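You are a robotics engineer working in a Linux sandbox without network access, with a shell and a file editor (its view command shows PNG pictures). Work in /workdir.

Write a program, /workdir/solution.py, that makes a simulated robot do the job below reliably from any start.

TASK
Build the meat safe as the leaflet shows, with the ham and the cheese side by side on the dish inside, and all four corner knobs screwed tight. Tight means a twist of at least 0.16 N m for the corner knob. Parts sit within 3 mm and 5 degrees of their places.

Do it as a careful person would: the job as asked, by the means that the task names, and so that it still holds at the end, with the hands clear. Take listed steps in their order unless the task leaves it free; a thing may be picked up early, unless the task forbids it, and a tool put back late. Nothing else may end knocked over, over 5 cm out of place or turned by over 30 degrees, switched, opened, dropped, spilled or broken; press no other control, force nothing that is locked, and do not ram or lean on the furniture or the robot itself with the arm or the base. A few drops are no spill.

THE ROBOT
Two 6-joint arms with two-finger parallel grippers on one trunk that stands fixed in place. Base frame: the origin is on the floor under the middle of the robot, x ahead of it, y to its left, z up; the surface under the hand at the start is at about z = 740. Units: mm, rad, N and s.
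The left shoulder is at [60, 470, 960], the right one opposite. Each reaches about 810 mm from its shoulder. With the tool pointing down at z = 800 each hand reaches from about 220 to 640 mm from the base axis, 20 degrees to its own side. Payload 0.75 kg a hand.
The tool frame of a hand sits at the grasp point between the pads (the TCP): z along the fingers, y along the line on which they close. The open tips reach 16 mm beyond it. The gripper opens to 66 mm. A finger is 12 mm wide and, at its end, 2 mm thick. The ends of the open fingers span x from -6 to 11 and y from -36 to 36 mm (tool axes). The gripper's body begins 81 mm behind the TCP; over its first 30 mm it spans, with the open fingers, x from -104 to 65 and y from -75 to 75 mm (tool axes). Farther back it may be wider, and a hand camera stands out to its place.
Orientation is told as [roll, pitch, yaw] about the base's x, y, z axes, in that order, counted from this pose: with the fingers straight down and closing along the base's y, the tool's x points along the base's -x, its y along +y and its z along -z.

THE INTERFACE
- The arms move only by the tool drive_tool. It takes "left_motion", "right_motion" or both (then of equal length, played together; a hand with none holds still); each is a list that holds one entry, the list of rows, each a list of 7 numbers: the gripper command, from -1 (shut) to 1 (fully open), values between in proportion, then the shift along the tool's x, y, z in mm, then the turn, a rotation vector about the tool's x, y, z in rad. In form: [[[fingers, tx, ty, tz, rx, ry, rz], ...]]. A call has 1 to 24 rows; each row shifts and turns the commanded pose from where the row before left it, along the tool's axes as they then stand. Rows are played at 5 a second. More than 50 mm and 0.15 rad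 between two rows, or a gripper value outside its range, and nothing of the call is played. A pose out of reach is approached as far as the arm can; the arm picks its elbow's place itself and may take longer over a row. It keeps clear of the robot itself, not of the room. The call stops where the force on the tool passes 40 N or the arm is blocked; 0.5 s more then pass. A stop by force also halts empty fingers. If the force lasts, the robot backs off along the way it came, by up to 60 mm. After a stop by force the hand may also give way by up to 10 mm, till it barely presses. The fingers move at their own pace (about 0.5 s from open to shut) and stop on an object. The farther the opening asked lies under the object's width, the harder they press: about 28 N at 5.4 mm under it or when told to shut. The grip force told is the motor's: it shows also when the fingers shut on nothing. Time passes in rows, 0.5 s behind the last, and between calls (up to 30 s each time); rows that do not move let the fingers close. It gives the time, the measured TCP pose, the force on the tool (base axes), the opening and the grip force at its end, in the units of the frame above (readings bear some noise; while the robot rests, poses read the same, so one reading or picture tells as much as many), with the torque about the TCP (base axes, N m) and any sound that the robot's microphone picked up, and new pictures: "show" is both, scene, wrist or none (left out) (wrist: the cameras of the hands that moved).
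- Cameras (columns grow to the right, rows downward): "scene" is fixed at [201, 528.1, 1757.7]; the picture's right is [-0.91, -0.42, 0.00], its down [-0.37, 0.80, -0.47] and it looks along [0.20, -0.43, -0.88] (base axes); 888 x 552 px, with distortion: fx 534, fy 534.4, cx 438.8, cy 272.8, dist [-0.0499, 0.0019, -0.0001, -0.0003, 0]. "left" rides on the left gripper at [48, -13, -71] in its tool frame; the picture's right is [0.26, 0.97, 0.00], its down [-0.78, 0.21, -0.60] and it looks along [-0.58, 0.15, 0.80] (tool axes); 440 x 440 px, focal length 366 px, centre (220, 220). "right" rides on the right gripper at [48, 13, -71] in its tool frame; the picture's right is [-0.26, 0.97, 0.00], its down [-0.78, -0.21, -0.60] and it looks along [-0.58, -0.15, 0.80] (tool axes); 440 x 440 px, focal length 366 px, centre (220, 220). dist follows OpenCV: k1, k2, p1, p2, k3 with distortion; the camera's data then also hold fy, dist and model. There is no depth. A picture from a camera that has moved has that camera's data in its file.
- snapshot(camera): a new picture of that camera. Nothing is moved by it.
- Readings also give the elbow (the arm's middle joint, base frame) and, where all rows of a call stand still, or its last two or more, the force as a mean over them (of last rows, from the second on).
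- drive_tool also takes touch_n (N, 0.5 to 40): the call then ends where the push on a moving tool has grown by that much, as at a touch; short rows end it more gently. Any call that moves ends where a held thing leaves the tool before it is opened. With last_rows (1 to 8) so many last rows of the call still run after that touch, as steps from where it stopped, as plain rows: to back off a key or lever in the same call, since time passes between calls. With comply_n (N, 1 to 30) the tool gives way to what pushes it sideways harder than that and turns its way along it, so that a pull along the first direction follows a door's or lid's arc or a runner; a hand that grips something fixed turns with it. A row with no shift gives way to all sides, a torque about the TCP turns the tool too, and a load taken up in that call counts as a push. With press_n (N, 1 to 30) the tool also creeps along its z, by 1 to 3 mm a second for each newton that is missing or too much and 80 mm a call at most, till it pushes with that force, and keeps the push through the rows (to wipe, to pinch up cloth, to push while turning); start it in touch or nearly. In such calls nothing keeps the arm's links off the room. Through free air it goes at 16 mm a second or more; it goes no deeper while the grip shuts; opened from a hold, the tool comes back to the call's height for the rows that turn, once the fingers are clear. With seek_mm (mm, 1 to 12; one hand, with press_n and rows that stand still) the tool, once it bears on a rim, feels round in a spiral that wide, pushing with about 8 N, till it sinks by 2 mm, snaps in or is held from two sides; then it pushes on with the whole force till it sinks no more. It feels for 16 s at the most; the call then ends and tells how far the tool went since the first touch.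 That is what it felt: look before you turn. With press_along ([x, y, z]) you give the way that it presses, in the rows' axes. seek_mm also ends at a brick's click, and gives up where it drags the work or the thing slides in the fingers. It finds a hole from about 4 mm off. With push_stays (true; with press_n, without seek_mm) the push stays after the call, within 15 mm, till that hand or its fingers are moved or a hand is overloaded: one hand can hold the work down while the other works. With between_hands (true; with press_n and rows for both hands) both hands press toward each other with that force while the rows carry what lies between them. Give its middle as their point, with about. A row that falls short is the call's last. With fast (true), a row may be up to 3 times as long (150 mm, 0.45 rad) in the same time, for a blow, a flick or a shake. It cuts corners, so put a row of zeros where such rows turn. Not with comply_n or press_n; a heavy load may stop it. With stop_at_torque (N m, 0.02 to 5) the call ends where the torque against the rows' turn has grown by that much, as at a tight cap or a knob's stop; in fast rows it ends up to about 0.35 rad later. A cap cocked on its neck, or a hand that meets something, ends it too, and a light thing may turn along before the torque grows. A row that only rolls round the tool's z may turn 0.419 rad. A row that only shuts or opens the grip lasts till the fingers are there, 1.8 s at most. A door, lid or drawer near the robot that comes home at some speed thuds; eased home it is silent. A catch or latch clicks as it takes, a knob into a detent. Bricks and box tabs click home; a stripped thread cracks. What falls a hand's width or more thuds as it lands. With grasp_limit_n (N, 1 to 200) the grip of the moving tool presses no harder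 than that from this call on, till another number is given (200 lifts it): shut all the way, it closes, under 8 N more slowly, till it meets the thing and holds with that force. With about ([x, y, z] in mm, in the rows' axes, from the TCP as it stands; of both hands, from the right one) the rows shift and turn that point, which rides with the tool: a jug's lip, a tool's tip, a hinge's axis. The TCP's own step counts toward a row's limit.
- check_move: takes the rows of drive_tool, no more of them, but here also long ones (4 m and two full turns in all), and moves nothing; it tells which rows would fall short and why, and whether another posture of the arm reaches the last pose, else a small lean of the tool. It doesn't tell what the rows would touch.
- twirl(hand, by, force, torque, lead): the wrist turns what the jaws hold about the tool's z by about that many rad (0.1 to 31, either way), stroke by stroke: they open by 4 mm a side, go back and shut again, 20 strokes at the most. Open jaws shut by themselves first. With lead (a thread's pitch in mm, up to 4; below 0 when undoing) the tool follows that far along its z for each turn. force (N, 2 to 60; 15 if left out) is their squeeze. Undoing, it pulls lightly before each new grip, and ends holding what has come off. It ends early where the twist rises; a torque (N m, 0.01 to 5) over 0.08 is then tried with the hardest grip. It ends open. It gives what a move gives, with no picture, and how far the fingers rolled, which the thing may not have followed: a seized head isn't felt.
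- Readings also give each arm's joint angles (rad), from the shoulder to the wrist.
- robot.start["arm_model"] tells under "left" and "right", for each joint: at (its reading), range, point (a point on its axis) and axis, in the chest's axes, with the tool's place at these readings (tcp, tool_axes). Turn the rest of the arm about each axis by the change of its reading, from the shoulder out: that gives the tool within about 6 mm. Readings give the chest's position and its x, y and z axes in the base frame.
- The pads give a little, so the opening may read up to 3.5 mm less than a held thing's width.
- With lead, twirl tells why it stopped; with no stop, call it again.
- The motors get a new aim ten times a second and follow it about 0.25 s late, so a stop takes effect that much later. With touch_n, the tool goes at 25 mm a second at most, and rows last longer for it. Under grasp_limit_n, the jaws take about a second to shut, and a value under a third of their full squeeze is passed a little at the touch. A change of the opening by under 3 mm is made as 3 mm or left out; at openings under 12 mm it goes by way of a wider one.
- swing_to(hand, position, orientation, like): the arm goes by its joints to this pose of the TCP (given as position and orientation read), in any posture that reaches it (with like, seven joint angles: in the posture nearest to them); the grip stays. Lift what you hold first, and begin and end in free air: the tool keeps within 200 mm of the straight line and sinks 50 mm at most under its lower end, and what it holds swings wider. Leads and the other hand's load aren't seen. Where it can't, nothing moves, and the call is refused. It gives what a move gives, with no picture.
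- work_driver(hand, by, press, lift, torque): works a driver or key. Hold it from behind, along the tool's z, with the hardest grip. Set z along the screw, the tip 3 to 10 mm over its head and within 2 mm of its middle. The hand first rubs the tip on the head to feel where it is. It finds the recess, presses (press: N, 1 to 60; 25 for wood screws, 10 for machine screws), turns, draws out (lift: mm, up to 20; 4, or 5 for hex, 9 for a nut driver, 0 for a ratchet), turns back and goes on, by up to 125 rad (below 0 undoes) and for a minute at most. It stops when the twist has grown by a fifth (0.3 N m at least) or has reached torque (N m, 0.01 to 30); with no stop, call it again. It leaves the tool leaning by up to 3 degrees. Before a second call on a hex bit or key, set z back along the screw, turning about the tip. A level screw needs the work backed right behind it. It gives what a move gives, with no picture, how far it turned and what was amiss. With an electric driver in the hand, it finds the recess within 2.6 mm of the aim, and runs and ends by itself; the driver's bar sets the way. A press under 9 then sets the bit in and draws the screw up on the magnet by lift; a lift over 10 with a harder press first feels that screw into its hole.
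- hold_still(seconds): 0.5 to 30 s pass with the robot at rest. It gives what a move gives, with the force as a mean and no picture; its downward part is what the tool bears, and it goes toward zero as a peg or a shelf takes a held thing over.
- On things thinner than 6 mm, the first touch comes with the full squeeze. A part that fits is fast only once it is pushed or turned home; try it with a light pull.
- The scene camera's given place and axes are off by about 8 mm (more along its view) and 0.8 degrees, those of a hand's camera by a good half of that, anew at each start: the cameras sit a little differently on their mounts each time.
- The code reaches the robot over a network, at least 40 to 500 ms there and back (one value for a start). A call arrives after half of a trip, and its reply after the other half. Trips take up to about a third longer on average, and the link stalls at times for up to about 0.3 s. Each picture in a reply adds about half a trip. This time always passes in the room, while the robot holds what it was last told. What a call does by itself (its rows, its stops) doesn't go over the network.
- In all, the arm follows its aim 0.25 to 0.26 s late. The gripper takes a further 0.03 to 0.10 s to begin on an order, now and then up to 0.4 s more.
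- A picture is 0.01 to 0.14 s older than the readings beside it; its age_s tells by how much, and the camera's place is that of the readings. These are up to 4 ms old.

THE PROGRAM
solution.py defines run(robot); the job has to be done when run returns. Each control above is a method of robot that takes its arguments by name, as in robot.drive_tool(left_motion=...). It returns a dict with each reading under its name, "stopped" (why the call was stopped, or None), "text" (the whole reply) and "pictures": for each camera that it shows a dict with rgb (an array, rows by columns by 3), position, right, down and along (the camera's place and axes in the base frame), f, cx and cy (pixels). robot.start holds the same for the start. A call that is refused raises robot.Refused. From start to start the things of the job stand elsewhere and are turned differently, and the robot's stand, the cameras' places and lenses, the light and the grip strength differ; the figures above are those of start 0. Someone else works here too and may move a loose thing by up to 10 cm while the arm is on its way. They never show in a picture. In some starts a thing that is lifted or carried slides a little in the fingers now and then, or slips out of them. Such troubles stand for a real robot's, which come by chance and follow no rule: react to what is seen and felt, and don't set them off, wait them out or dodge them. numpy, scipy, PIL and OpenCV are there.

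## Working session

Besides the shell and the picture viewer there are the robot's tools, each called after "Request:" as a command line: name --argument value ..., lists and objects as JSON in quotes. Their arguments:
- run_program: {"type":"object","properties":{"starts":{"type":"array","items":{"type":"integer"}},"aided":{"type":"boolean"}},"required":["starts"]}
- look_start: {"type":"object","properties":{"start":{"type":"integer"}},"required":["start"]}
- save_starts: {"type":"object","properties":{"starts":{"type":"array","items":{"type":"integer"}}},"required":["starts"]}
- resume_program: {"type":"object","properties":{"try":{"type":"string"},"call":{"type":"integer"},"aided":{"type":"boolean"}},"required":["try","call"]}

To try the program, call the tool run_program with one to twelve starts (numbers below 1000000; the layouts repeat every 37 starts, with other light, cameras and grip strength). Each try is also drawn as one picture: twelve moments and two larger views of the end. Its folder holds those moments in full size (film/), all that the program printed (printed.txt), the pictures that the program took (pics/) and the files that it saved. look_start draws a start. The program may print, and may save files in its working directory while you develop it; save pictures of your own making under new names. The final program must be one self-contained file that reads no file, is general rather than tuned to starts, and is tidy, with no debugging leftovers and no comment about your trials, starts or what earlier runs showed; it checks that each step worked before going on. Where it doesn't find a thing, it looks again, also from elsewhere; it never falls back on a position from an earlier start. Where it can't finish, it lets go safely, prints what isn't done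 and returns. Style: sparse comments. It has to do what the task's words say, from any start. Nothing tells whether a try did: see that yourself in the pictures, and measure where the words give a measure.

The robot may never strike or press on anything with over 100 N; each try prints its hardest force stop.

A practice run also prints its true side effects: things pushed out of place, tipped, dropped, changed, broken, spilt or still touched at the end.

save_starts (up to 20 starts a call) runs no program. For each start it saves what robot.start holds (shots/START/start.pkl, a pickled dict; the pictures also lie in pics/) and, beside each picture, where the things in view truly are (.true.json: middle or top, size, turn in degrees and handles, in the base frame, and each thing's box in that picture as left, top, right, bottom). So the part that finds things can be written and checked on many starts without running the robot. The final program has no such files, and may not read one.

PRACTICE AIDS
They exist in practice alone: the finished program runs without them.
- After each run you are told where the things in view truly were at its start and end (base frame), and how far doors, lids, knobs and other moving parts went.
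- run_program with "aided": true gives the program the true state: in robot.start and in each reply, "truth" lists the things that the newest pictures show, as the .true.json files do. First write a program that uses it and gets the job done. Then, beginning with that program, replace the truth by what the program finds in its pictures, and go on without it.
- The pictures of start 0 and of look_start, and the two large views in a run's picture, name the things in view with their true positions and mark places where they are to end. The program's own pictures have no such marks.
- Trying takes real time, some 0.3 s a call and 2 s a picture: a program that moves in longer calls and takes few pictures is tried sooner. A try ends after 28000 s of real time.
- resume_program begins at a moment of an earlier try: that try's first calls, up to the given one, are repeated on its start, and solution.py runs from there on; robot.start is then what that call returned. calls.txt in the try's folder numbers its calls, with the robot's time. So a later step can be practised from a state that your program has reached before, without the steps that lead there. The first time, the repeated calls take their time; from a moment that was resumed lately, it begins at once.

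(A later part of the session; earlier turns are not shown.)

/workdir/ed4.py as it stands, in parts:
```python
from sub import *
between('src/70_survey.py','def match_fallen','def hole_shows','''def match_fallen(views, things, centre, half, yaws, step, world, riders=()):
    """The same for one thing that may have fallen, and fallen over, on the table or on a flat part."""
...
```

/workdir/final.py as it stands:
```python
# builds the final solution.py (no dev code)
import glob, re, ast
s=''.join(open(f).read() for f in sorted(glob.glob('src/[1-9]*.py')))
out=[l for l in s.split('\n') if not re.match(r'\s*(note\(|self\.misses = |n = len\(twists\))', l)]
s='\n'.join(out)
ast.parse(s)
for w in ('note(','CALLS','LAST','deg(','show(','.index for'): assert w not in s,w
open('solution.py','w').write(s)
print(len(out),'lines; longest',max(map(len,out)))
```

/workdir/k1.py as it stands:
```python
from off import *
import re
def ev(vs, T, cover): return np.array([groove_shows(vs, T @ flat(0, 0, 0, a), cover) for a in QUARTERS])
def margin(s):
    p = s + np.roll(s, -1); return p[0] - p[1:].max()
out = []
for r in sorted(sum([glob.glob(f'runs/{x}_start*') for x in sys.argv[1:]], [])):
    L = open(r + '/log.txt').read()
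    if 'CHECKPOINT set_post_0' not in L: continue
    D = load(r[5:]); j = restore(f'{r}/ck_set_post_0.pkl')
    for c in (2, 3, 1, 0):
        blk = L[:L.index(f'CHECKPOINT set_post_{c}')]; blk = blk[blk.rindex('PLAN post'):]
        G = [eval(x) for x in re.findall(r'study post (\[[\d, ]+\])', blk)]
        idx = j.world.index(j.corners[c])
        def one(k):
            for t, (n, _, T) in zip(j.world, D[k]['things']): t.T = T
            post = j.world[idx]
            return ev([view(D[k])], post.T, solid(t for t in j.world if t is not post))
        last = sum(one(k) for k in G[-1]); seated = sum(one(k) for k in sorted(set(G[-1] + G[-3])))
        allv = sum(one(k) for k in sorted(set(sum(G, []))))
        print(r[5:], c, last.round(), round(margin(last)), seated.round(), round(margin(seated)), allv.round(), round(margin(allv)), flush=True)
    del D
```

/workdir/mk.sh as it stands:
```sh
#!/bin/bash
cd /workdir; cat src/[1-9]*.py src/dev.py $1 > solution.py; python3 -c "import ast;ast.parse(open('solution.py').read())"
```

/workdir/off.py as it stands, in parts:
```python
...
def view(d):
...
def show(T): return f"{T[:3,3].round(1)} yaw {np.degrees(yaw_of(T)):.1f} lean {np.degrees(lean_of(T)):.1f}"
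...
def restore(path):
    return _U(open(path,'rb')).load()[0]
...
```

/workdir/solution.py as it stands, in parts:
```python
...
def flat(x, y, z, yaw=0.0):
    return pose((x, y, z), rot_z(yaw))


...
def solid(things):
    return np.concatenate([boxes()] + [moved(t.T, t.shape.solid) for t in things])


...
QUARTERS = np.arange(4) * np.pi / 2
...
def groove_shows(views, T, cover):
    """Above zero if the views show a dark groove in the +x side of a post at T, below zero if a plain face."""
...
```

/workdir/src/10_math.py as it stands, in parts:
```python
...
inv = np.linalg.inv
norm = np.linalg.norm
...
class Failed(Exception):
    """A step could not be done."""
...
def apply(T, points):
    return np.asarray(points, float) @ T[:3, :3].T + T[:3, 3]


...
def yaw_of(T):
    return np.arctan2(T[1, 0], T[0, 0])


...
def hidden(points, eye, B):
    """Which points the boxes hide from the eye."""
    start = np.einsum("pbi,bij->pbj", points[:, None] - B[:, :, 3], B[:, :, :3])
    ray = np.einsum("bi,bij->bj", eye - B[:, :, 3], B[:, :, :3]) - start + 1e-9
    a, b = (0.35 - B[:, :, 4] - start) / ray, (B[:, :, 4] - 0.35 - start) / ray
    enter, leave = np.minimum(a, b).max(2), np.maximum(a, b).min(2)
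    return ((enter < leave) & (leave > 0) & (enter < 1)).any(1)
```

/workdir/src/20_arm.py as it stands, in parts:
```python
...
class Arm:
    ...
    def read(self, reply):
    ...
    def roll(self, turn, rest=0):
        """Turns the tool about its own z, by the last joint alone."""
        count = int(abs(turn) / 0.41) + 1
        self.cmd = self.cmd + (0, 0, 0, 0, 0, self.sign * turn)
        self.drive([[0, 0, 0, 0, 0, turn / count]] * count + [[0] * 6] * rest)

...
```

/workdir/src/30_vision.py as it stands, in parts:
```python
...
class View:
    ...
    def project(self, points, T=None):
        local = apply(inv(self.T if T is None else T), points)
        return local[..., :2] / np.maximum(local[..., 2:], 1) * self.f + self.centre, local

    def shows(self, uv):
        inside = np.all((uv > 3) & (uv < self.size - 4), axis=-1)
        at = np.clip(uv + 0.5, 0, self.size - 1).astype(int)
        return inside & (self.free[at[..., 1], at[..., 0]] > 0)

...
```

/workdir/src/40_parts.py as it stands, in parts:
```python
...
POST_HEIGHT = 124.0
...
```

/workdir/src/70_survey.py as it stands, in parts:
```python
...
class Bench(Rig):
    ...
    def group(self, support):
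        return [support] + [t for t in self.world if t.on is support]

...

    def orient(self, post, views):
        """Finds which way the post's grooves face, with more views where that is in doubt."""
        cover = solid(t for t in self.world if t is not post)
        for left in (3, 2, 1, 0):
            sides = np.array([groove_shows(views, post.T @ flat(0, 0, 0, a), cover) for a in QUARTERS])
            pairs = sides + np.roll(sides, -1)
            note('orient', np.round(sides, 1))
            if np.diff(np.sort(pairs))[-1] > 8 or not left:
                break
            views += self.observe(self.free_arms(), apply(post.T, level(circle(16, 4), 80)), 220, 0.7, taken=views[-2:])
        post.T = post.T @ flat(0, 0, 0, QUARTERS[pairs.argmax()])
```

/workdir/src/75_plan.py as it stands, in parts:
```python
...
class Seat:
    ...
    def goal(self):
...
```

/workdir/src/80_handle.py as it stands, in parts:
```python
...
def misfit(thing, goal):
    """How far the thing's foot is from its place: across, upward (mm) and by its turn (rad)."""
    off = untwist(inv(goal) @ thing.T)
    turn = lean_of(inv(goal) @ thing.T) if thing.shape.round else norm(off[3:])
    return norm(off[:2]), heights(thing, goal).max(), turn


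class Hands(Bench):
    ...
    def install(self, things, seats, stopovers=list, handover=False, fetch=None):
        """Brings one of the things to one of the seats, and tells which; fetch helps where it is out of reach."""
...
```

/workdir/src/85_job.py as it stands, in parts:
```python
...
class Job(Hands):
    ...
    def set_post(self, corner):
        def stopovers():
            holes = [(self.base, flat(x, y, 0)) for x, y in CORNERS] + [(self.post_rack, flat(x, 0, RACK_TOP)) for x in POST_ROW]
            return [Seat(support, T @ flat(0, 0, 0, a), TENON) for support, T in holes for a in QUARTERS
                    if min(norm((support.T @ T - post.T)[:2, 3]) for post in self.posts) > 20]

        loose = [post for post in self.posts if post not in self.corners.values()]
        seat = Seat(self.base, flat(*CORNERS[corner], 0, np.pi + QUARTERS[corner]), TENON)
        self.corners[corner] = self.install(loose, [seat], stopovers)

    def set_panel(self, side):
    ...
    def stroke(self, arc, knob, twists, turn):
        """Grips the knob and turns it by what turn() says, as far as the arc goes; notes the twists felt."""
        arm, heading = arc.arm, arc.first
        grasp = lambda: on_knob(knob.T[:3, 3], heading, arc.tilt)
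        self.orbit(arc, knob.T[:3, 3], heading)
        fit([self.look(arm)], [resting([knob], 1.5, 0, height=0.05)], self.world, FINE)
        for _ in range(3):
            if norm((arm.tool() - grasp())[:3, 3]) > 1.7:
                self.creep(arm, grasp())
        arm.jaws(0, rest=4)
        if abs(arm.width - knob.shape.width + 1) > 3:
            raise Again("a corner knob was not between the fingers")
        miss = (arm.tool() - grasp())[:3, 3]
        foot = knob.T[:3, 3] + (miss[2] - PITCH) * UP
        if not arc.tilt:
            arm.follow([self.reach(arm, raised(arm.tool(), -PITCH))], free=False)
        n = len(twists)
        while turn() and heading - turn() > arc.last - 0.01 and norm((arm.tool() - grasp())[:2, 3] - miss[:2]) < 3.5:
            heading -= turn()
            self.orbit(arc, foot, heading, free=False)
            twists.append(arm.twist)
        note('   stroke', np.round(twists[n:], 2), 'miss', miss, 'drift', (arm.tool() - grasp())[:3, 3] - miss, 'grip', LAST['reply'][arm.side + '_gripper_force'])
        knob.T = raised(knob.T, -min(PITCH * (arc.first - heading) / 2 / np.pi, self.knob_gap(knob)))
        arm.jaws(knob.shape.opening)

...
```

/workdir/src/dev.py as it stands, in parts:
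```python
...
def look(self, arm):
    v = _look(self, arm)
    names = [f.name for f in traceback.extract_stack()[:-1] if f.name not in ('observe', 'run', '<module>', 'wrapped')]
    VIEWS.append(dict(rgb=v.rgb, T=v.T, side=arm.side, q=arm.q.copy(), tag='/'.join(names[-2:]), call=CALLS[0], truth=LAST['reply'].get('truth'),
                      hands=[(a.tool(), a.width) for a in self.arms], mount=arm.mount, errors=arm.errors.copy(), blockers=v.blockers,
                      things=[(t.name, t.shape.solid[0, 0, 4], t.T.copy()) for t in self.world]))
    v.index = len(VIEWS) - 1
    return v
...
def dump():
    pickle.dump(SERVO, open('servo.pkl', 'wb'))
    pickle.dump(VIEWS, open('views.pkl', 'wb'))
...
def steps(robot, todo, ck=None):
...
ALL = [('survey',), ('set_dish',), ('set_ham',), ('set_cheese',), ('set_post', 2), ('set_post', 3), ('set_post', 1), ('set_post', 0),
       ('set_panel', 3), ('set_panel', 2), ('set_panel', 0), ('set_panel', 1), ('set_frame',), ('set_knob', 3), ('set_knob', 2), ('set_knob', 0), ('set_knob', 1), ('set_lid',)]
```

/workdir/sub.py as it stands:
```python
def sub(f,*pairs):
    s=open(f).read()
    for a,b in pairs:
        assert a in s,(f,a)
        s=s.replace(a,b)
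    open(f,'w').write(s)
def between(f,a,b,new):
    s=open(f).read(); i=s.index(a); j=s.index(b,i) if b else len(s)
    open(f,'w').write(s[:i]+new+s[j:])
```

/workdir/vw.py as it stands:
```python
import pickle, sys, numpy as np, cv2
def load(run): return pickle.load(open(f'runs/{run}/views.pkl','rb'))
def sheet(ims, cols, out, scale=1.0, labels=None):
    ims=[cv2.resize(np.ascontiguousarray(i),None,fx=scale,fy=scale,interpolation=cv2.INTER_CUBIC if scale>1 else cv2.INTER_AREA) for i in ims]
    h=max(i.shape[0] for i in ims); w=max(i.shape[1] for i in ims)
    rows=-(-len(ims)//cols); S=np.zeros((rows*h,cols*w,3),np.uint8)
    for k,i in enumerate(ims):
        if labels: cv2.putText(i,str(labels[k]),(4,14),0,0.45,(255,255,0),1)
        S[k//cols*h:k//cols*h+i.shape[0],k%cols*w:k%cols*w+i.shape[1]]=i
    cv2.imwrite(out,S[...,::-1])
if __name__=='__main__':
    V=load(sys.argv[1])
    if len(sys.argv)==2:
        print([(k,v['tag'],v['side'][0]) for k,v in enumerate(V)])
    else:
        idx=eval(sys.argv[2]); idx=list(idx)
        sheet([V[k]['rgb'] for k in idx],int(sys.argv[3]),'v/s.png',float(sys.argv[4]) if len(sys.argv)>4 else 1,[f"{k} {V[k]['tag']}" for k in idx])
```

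```bash
cd /workdir && cp final_v1.py solution.py; grep -n "orient\|post rack" runs/053_start252/log.txt; python3 - <<'E'
from off import *
D=load('053_start252'); j=restore('runs/053_start252/ck_survey.pkl')
print([show(p.T) for p in j.posts])
ks=[k for k,d in enumerate(D) if k>=len(D)-9]
print([(k,D[k]['tag']) for k in ks])
ims=[]
for k in ks:
    v=view(D[k]); ims.append(v.rgb.copy())
    print(k,[np.array([groove_shows([v],p.T@flat(0,0,0,a),solid(t for t in j.world if t is not p)) for a in QUARTERS]).round(1) for p in j.posts])
sheet(ims,3,'v/s.png',1.0,ks)
E
ls runs/052_start252/pics | grep png | sed -n 40,56p | tr '\n' ' '; ls runs/053_start252/pics | grep png | tail -12 | tr '\n' ' '
```

```text
20:   find post rack 0 0 [  0.   0. 740.] yaw 0.0 lean 0.0
21:   find post rack 1 0 [  0.   0. 740.] yaw 0.0 lean 0.0
22:   find post rack 2 0.72 [371. 127. 740.] yaw 0.6 lean 0.0
26:orient [ 2. -9.  0.  9.]
27:orient [-7. -9.  0. 18.]
28:orient [  2.  -10.9   0.   18. ]
29:orient [  2.  -10.9   0.   18. ]
30:orient [ -2.3 -26.8  15.   18. ]
31:orient [  9.  -15.5 -24.8   9. ]
32:orient [  9.    0.  -12.2   0. ]
33:orient [  9.    0.  -12.2  -6. ]
34:orient [  9.    9.  -12.2  -6. ]
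['[280.6 123.2 764.1] yaw -89.3 lean 0.0', '[340.6 124.  764.1] yaw -179.3 lean 0.0', '[400.6 124.8 764.1] yaw -89.3 lean 0.0', '[460.6 125.6 764.1] yaw 0.7 lean 0.0']
[(34, 'survey/find'), (35, 'survey/find'), (36, 'steps/survey'), (37, 'steps/survey'), (38, 'survey/orient'), (39, 'survey/orient'), (40, 'survey/orient'), (41, 'survey/orient'), (42, 'survey/orient')]
34 [array([ 0. ,  9. , -5.8,  0. ]), array([ 0. ,  0. , -8. , -6.5]), array([ 0. ,  0. , -3.8,  0. ]), array([0., 1., 0., 0.])]
35 [array([0., 0., 0., 0.]), array([ 5.,  0.,  0., -7.]), array([ 0. ,  0. , -6.4, -9. ]), array([ 0. ,  9. , -0.3,  0. ])]
36 [array([9., 0., 0., 0.]), array([0., 9., 0., 0.]), array([ 9.,  0.,  0., -9.]), array([ 0.,  0., -4.,  0.])]
37 [array([0., 0., 0., 0.]), array([6., 0., 0., 0.]), array([ 0.,  0.,  0., -3.]), array([0., 0., 0., 0.])]
38 [array([ 9. , -4.9,  0. ,  0. ]), array([0., 9., 0., 0.]), array([ 0.,  0.,  0., -2.]), array([0., 0., 0., 0.])]
39 [array([ 0. ,  9. , -5.4,  0. ]), array([ 0. ,  0. ,  0. , -8.9]), array([ 0. ,  0. , -0.8,  0. ]), array([0., 0., 0., 0.])]
40 [array([0., 0., 0., 0.]), array([9., 0., 0., 0.]), array([ 0.,  0.,  0., -5.]), array([ 0. ,  0. , -0.7,  0. ])]
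41 [array([0., 0., 0., 0.]), array([ 0.,  0., -1.,  0.]), array([4. , 1.9, 0. , 0. ]), array([ 0. ,  0. ,  0. , -5.5])]
42 [array([0., 0., 0., 0.]), array([ 0. ,  0. , -4.9, -2. ]), array([ 0.,  0., -4.,  0.]), array([0., 9., 0., 0.])]
1023_left.png 1035_right.png 1036_left.png 103_right.png 1046_right.png 1047_left.png 1057_right.png 1058_left.png 1064_right.png 1066_right.png 1067_left.png 106_left.png 1079_right.png 1080_left.png 108_left.png 1093_right.png 1094_left.png 098_right.png 101_left.png 103_left.png 106_left.png 108_left.png 111_left.png 113_left.png 115_right.png 119_left.png 122_left.png 125_right.png 127_left.png 
```

View /workdir/v/s.png

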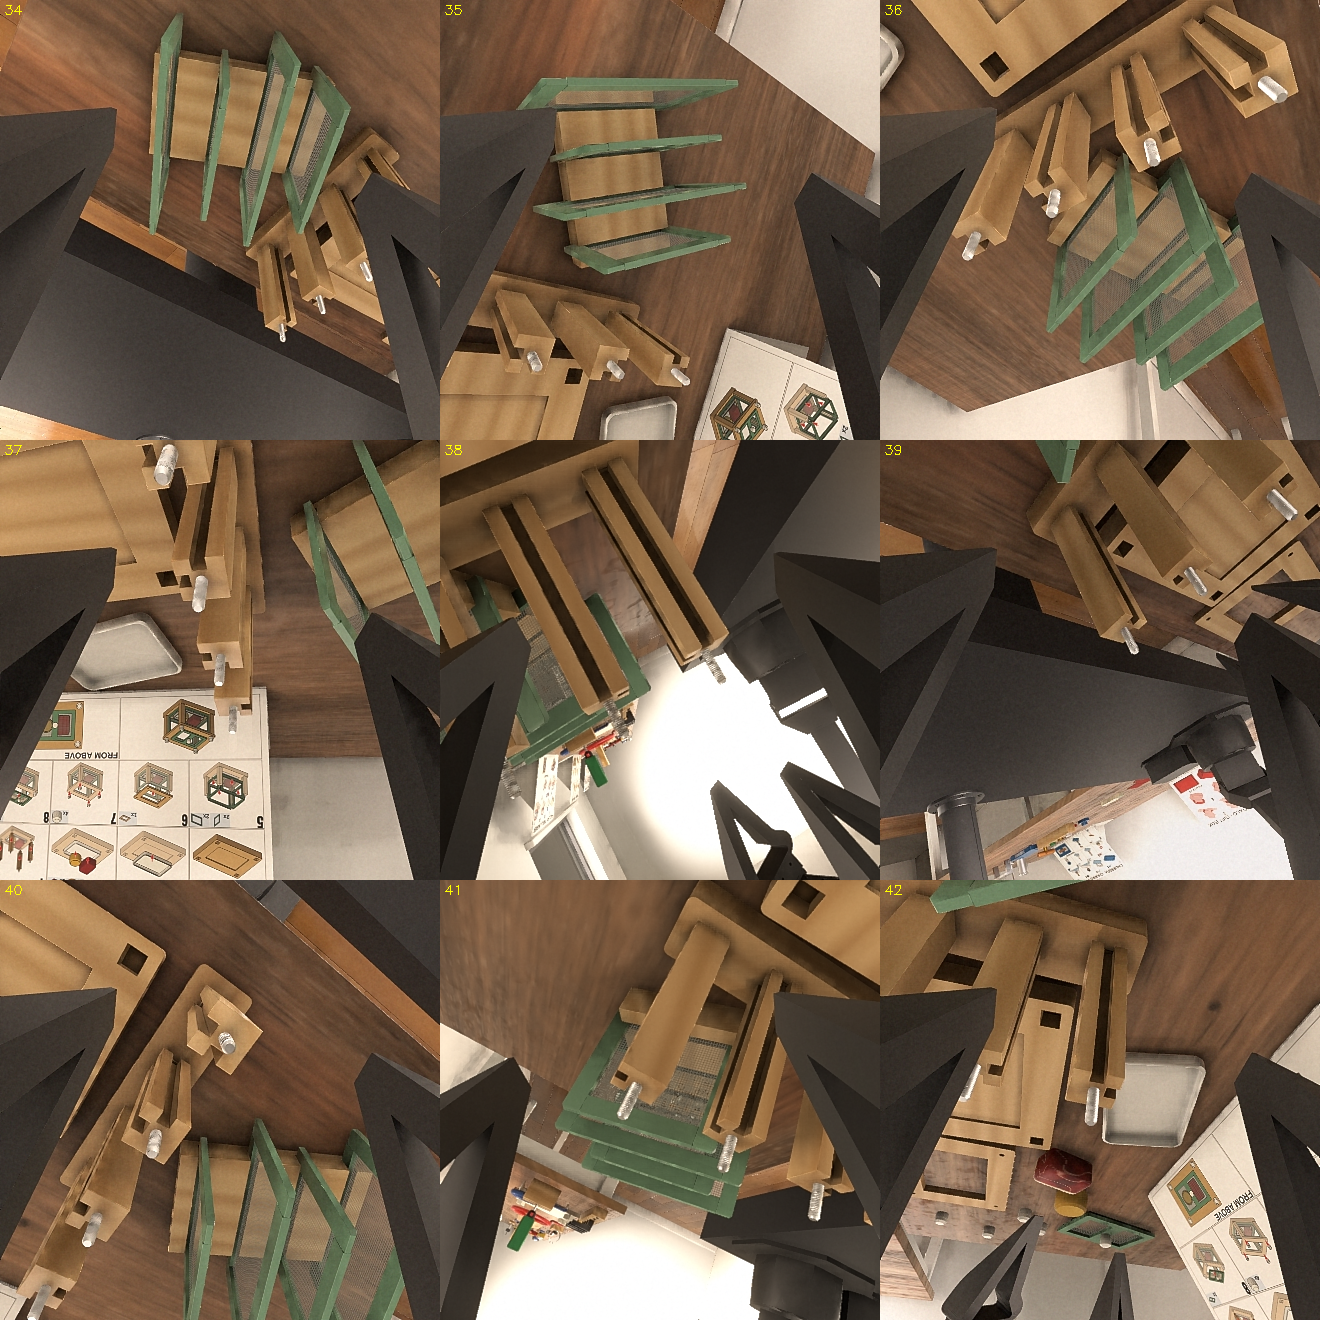

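```bash
cd /workdir && cat > k2.py <<'E'
from off import *
import re
def samples(view, T, cover):
    out = []
    for z in np.arange(20, POST_HEIGHT, 12):
        spots, eye = apply(T, [(13.5, y, z) for y in (0, -8.5, 8.5)]), view.T[:3, 3]
        uv = view.project(spots)[0]
        s = (eye - spots[0]) @ T[:3, :3]
        if s[0] > 0.15 * norm(s) and norm(uv[1] - uv[2]) > 8 and view.shows(uv).all() and not hidden(spots, eye, np.concatenate([cover, view.blockers])).any():
            light = np.log(view.light(uv) + 10)
            out.append((s[0] / norm(s), s[0] / norm(s[:2]), norm(uv[1] - uv[2]), light[1:].min() - light[0]))
    return np.array(out).reshape(-1, 4)
R = []
for r in sorted(sum([glob.glob(f'runs/{x}_start*') for x in sys.argv[1:]], [])):
    L = open(r + '/log.txt').read()
    D = load(r[5:]); j = restore(f'{r}/ck_survey.pkl')
    ks = [k for k, d in enumerate(D) if d['tag'] in ('survey/find', 'steps/survey', 'survey/orient') and d['call'] <= int(re.search(r'CHECKPOINT survey call (\d+)', L).group(1))]
    kk = [k for k in ks if len(D[k]['things']) == len(j.world)]
    n = len(re.findall(r'find post rack', L)) - 1
    first = max(k for k in ks if not any(t[0] == 'post rack' for t in D[k]['things']))
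    use = list(range(first - n + 1, first + 1)) + kk
    final = [t.T.copy() for t in j.world]
    for stage in ('early', 'fitted'):
        for t, T, (nm, _, T0) in zip(j.world, final, D[kk[0]]['things']):
            t.T = T if stage == 'fitted' else T0 @ flat(0, 0, 0, np.pi / 2 * round(yaw_of(inv(T0) @ T) / (np.pi / 2)))
        for i, p in enumerate(j.posts):
            cover = solid(t for t in j.world if t is not p)
            for k in use:
                v = view(D[k])
                for a in range(4):
                    s = samples(v, p.T @ flat(0, 0, 0, QUARTERS[a]), cover)
                    if len(s): R.append((r[5:], stage, i, k, a, s))
    del D
pickle.dump(R, open('k2.pkl', 'wb'))
E
time timeout 560 python3 k2.py 048 049 051 053; cat > k3.py <<'E'
import pickle, numpy as np
R=pickle.load(open('k2.pkl','rb'))
for stage in ('early','fitted'):
  for lo,hi in ((0,.35),(.35,.5),(.5,.7),(.7,.9),(.9,1.01)):
    line=f'{stage} azimuth cos {lo}-{hi}: '
    for g in (True,False):
        e=np.array([ (np.clip(10*s[:,3],0,2)-1).mean() for r,st,i,k,a,s in R if st==stage and (a<2)==g and lo<=s[:,1].mean()<hi and len(s)>2])
        line+=f"{'groove' if g else 'plain'} n {len(e)} mean {e.mean():.2f} wrong {np.mean(e*(1 if g else -1)<0):.3f} | " if len(e) else ''
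    print(line)
E
python3 k3.py
```

```text
early azimuth cos 0-0.35: groove n 43 mean 0.56 wrong 0.186 | plain n 49 mean -0.90 wrong 0.000 | 
early azimuth cos 0.35-0.5: groove n 84 mean 0.93 wrong 0.036 | plain n 83 mean -0.77 wrong 0.000 | 
early azimuth cos 0.5-0.7: groove n 113 mean 0.98 wrong 0.009 | plain n 159 mean -0.78 wrong 0.000 | 
early azimuth cos 0.7-0.9: groove n 136 mean 1.00 wrong 0.000 | plain n 201 mean -0.72 wrong 0.015 | 
early azimuth cos 0.9-1.01: groove n 164 mean 0.99 wrong 0.000 | plain n 152 mean -0.78 wrong 0.013 | 
fitted azimuth cos 0-0.35: groove n 46 mean 0.51 wrong 0.174 | plain n 49 mean -0.89 wrong 0.000 | 
fitted azimuth cos 0.35-0.5: groove n 82 mean 0.99 wrong 0.000 | plain n 85 mean -0.76 wrong 0.000 | 
fitted azimuth cos 0.5-0.7: groove n 113 mean 1.00 wrong 0.000 | plain n 156 mean -0.79 wrong 0.000 | 
fitted azimuth cos 0.7-0.9: groove n 137 mean 1.00 wrong 0.000 | plain n 200 mean -0.73 wrong 0.025 | 
fitted azimuth cos 0.9-1.01: groove n 161 mean 0.99 wrong 0.000 | plain n 151 mean -0.78 wrong 0.007 | 
real	0m19.862s
user	0m14.400s
sys	0m3.692s
```

```bash
cd /workdir && python3 - <<'E'
from sub import *
sub('src/70_survey.py',
("""        uv = view.project(spots)[0]
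        facing = (eye - spots[0]) @ T[:3, 0] > 0.15 * norm(eye - spots[0]) and norm(uv[1] - uv[2]) > 8
""","""        uv, sight = view.project(spots)[0], (eye - spots[0]) @ T[:3, :3]
        facing = sight[0] > max(0.15 * norm(sight), 0.42 * norm(sight[:2])) and norm(uv[1] - uv[2]) > 8
"""),
("""    def orient(self, post, views):
        \"\"\"Finds which way the post's grooves face, with more views where that is in doubt.\"\"\"
""","""    def orient(self, post, views, trust=0.0):
        \"\"\"Finds which way the post's grooves face, with more views where that is in doubt; trust favours the way it is known.\"\"\"
"""),
("pairs = sides + np.roll(sides, -1)\n","pairs = sides + np.roll(sides, -1) + (trust, 0, 0, 0)\n"))
sub('src/85_job.py',
("""        self.corners[corner] = self.install(loose, [seat], stopovers)
""","""        for _ in range(3):
            post = self.install(loose, [seat], stopovers)
            self.orient(post, [self.look(arm) for arm in self.arms], trust=4)
            if misfit(post, seat.goal())[2] < np.pi / 4:
                self.corners[corner] = post
                return
            loose = [post]
        raise Failed("a corner post's grooves face the wrong way")
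"""))
E
timeout 300 python3 k1.py 049 051 | sed 's/\] /]|/g' | awk -F'|' '{split($2,a," "); printf "%s ", a[1]} END{print ""}'; python3 - <<'E'
import pickle, numpy as np, collections
R=pickle.load(open('/workdir/k2.pkl','rb'))
for name,lim in (('old',0),('new',0.42)):
    S=collections.defaultdict(lambda: np.zeros(4))
    for r,st,i,k,a,s in R:
        if st=='early': S[r,i][a]+=(np.clip(10*s[s[:,1]>lim,3],0,2)-1).sum()
    m=np.array([min(s[0]-s[2],s[1]-s[3]) for s in S.values()]); print(name,len(m),np.sort(m)[:16].round(0))
E
grep CHECKPOINT runs/053_start252/log.txt
cat > exp23.py <<'E'

def run(robot):
    global restore
    _r = restore
    def restore(p):
        j = _r(p)
        for post, a in zip(j.posts, (-1, 0, 2, 1)): post.T = post.T @ flat(0, 0, 0, a * np.pi / 2)
        return j
    steps(robot, ALL[4:8], '/workdir/runs/053_start252/ck_survey.pkl')
E
./mk.sh exp23.py
```

```text
8 9 0 9 9 6 6 0 0 5 3 9 9 7 4 0 6 8 0 0 0 6 8 9 9 7 7 9 2 2 0 7 9 6 8 0 8 9 6 0 0 8 5 0 9 8 8 0 3 7 9 0 9 9 9 9 3 9 9 0 0 0 7 9 9 7 9 0 6 9 5 9 8 0 0 9 5 9 0 9 9 0 5 9 3 6 7 9 3 0 7 0 
old 148 [2. 4. 6. 7. 7. 8. 8. 8. 8. 8. 8. 8. 9. 9. 9. 9.]
new 148 [-1.  0.  1.  4.  4.  4.  4.  4.  5.  5.  5.  5.  5.  5.  6.  7.]
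CHECKPOINT survey call 100 cpu 62
```

Request:
resume_program --try "053_start252" --call 100

```text
start 252: the program ran to its end; ended at 964 s after 405 calls; force stops 0; side effects: none; picture: runs/054_start252/film.png
truly, at the start (base frame, mm): safe base middle [360.0, -40.0, 754.0], turned -87.0 degrees; larder dish middle [551.0, -44.0, 749.0], turned 104.0 degrees; piece of ham middle [486.0, -219.0, 759.0], turned -113.0 degrees; small cheese middle [516.0, -320.0, 758.0], turned -67.0 degrees; corner post middle [278.0, 120.0, 829.0], turned -89.0 degrees; corner post middle [338.0, 121.0, 829.0], turned -179.0 degrees; corner post middle [398.0, 122.0, 829.0], turned -89.0 degrees; corner post middle [458.0, 122.0, 829.0], turned 1.0 degrees; long mesh panel middle [368.0, 343.0, 810.0], turned 28.0 degrees; short mesh panel middle [390.0, 301.0, 810.0], turned 28.0 degrees; long mesh panel middle [413.0, 258.0, 810.0], turned 28.0 degrees; short mesh panel middle [435.0, 216.0, 810.0], turned 28.0 degrees; top frame middle [320.0, -311.0, 746.0], turned -91.0 degrees; mesh lid middle [615.0, -464.0, 759.0], turned -21.0 degrees; corner knob middle [285.0, -520.0, 750.0], turned 117.0 degrees; corner knob middle [380.0, -563.0, 750.0], turned 26.0 degrees
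truly, at the end (base frame, mm): safe base middle [360.0, -40.0, 754.0], turned -87.0 degrees; larder dish middle [551.0, -44.0, 749.0], turned 104.0 degrees; piece of ham middle [486.0, -219.0, 759.0], turned -113.0 degrees; small cheese middle [516.0, -320.0, 758.0], turned -67.0 degrees; corner post middle [427.0, 61.0, 834.0], turned -176.0 degrees; corner post middle [437.0, -133.0, 834.0], turned 93.0 degrees; corner post middle [293.0, -141.0, 834.0], turned 4.0 degrees; corner post middle [283.0, 53.0, 834.0], turned -86.0 degrees; long mesh panel middle [368.0, 343.0, 810.0], turned 28.0 degrees; long mesh panel middle [413.0, 258.0, 810.0], turned 28.0 degrees; short mesh panel middle [435.0, 216.0, 810.0], turned 28.0 degrees; top frame middle [320.0, -311.0, 746.0], turned -91.0 degrees; mesh lid middle [615.0, -464.0, 759.0], turned -21.0 degrees; corner knob middle [285.0, -520.0, 750.0], turned 117.0 degrees; corner knob middle [380.0, -563.0, 750.0], turned 26.0 degrees; corner knob middle [446.0, -436.0, 750.0], turned -123.0 degrees
DONE calls 505
```

```bash
cd /workdir; grep -n "PLAN\|orient\|TROUBLE\|CHECKPOINT\|STOP" runs/054_start252/log.txt | cut -c1-150; python3 final.py && cp solution.py final_v2.py && diff final_v1.py final_v2.py
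```

```text
1:PLAN post right 1.5 tilt 34 [  0.   0. 106.]   to [-97. -72.   0.] yaw -0.0 lean 0.0 call 101
15:orient [9. 4. 0. 0.]
16:orient [ 9.  4. -1.  0.]
17:orient [18.  4. -1.  0.]
18:orient [18. 13. -1.  0.]
19:CHECKPOINT set_post_2 call 153 cpu 24
20:PLAN post left 0.4 tilt 0 [  0.   0. 106.]   to [ 97. -72.   0.] yaw 90.0 lean 0.0 call 153
34:orient [ 0.  9. 17.  0.]
35:PLAN post left 0.8 tilt 0 [  0.   0. 106.]   to [ 97. -72.   0.] yaw 90.0 lean 0.0 call 195
41:TROUBLE the left arm cannot reach [443.  66. 938.]
42:PLAN post left 3.4 tilt 7 [ -7.17  -0.36 110.19]   to [-30.    0.   23.8] yaw 0.0 lean 0.0 call 215
55:PLAN post left 0.4 tilt 0 [  0.   0. 106.]   to [ 97. -72.   0.] yaw 90.0 lean 0.0 call 265
69:orient [  0.    9.  -12.6   0. ]
70:CHECKPOINT set_post_3 call 310 cpu 59
71:PLAN post left 1.3 tilt 28 [  0.   0. 106.]   to [-97.  72.   0.] yaw -90.0 lean 0.0 call 310
72:   refind post [57] share 0.42 of 125 TROUBLE the post is not where it was
76:PLAN post left 1.3 tilt 28 [  0.   0. 106.]   to [-97.  72.   0.] yaw -90.0 lean 0.0 call 321
91:orient [ 0. -4.  9.  9.]
92:PLAN post right 0.0 tilt 0 [  0.   0. 106.]   to [-97.  72.   0.] yaw -90.0 lean 0.0 call 361
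106:orient [ 0.   9.  -7.9  0. ]
107:CHECKPOINT set_post_1 call 404 cpu 88
108:PLAN post left 0.4 tilt 0 [  0.   0. 106.]   to [97. 72.  0.] yaw 180.0 lean 0.0 call 404
122:orient [18.  0.  0.  0.]
123:orient [18.   0.  -4.9  0. ]
124:orient [18.   0.  -4.9  0. ]
125:orient [18.  -6.7 -4.9  0. ]
126:PLAN post left 0.0 tilt 0 [  0.   0. 106.]   to [97. 72.  0.] yaw 180.0 lean 0.0 call 456
140:orient [ 9.   0.  -4.1  0. ]
141:orient [ 9.   9.  -4.1  0. ]
142:CHECKPOINT set_post_0 call 500 cpu 118
2097 lines; longest 139
1147,1148c1147,1148
<         uv = view.project(spots)[0]
<         facing = (eye - spots[0]) @ T[:3, 0] > 0.15 * norm(eye - spots[0]) and norm(uv[1] - uv[2]) > 8
---
>         uv, sight = view.project(spots)[0], (eye - spots[0]) @ T[:3, :3]
>         facing = sight[0] > max(0.15 * norm(sight), 0.42 * norm(sight[:2])) and norm(uv[1] - uv[2]) > 8
1286,1287c1286,1287
<     def orient(self, post, views):
<         """Finds which way the post's grooves face, with more views where that is in doubt."""
---
>     def orient(self, post, views, trust=0.0):
>         """Finds which way the post's grooves face, with more views where that is in doubt; trust favours the way it is known."""
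1291c1291
<             pairs = sides + np.roll(sides, -1)
---
>             pairs = sides + np.roll(sides, -1) + (trust, 0, 0, 0)
1947c1947,1954
<         self.corners[corner] = self.install(loose, [seat], stopovers)
---
>         for _ in range(3):
>             post = self.install(loose, [seat], stopovers)
>             self.orient(post, [self.look(arm) for arm in self.arms], trust=4)
>             if misfit(post, seat.goal())[2] < np.pi / 4:
>                 self.corners[corner] = post
>                 return
>             loose = [post]
>         raise Failed("a corner post's grooves face the wrong way")
```

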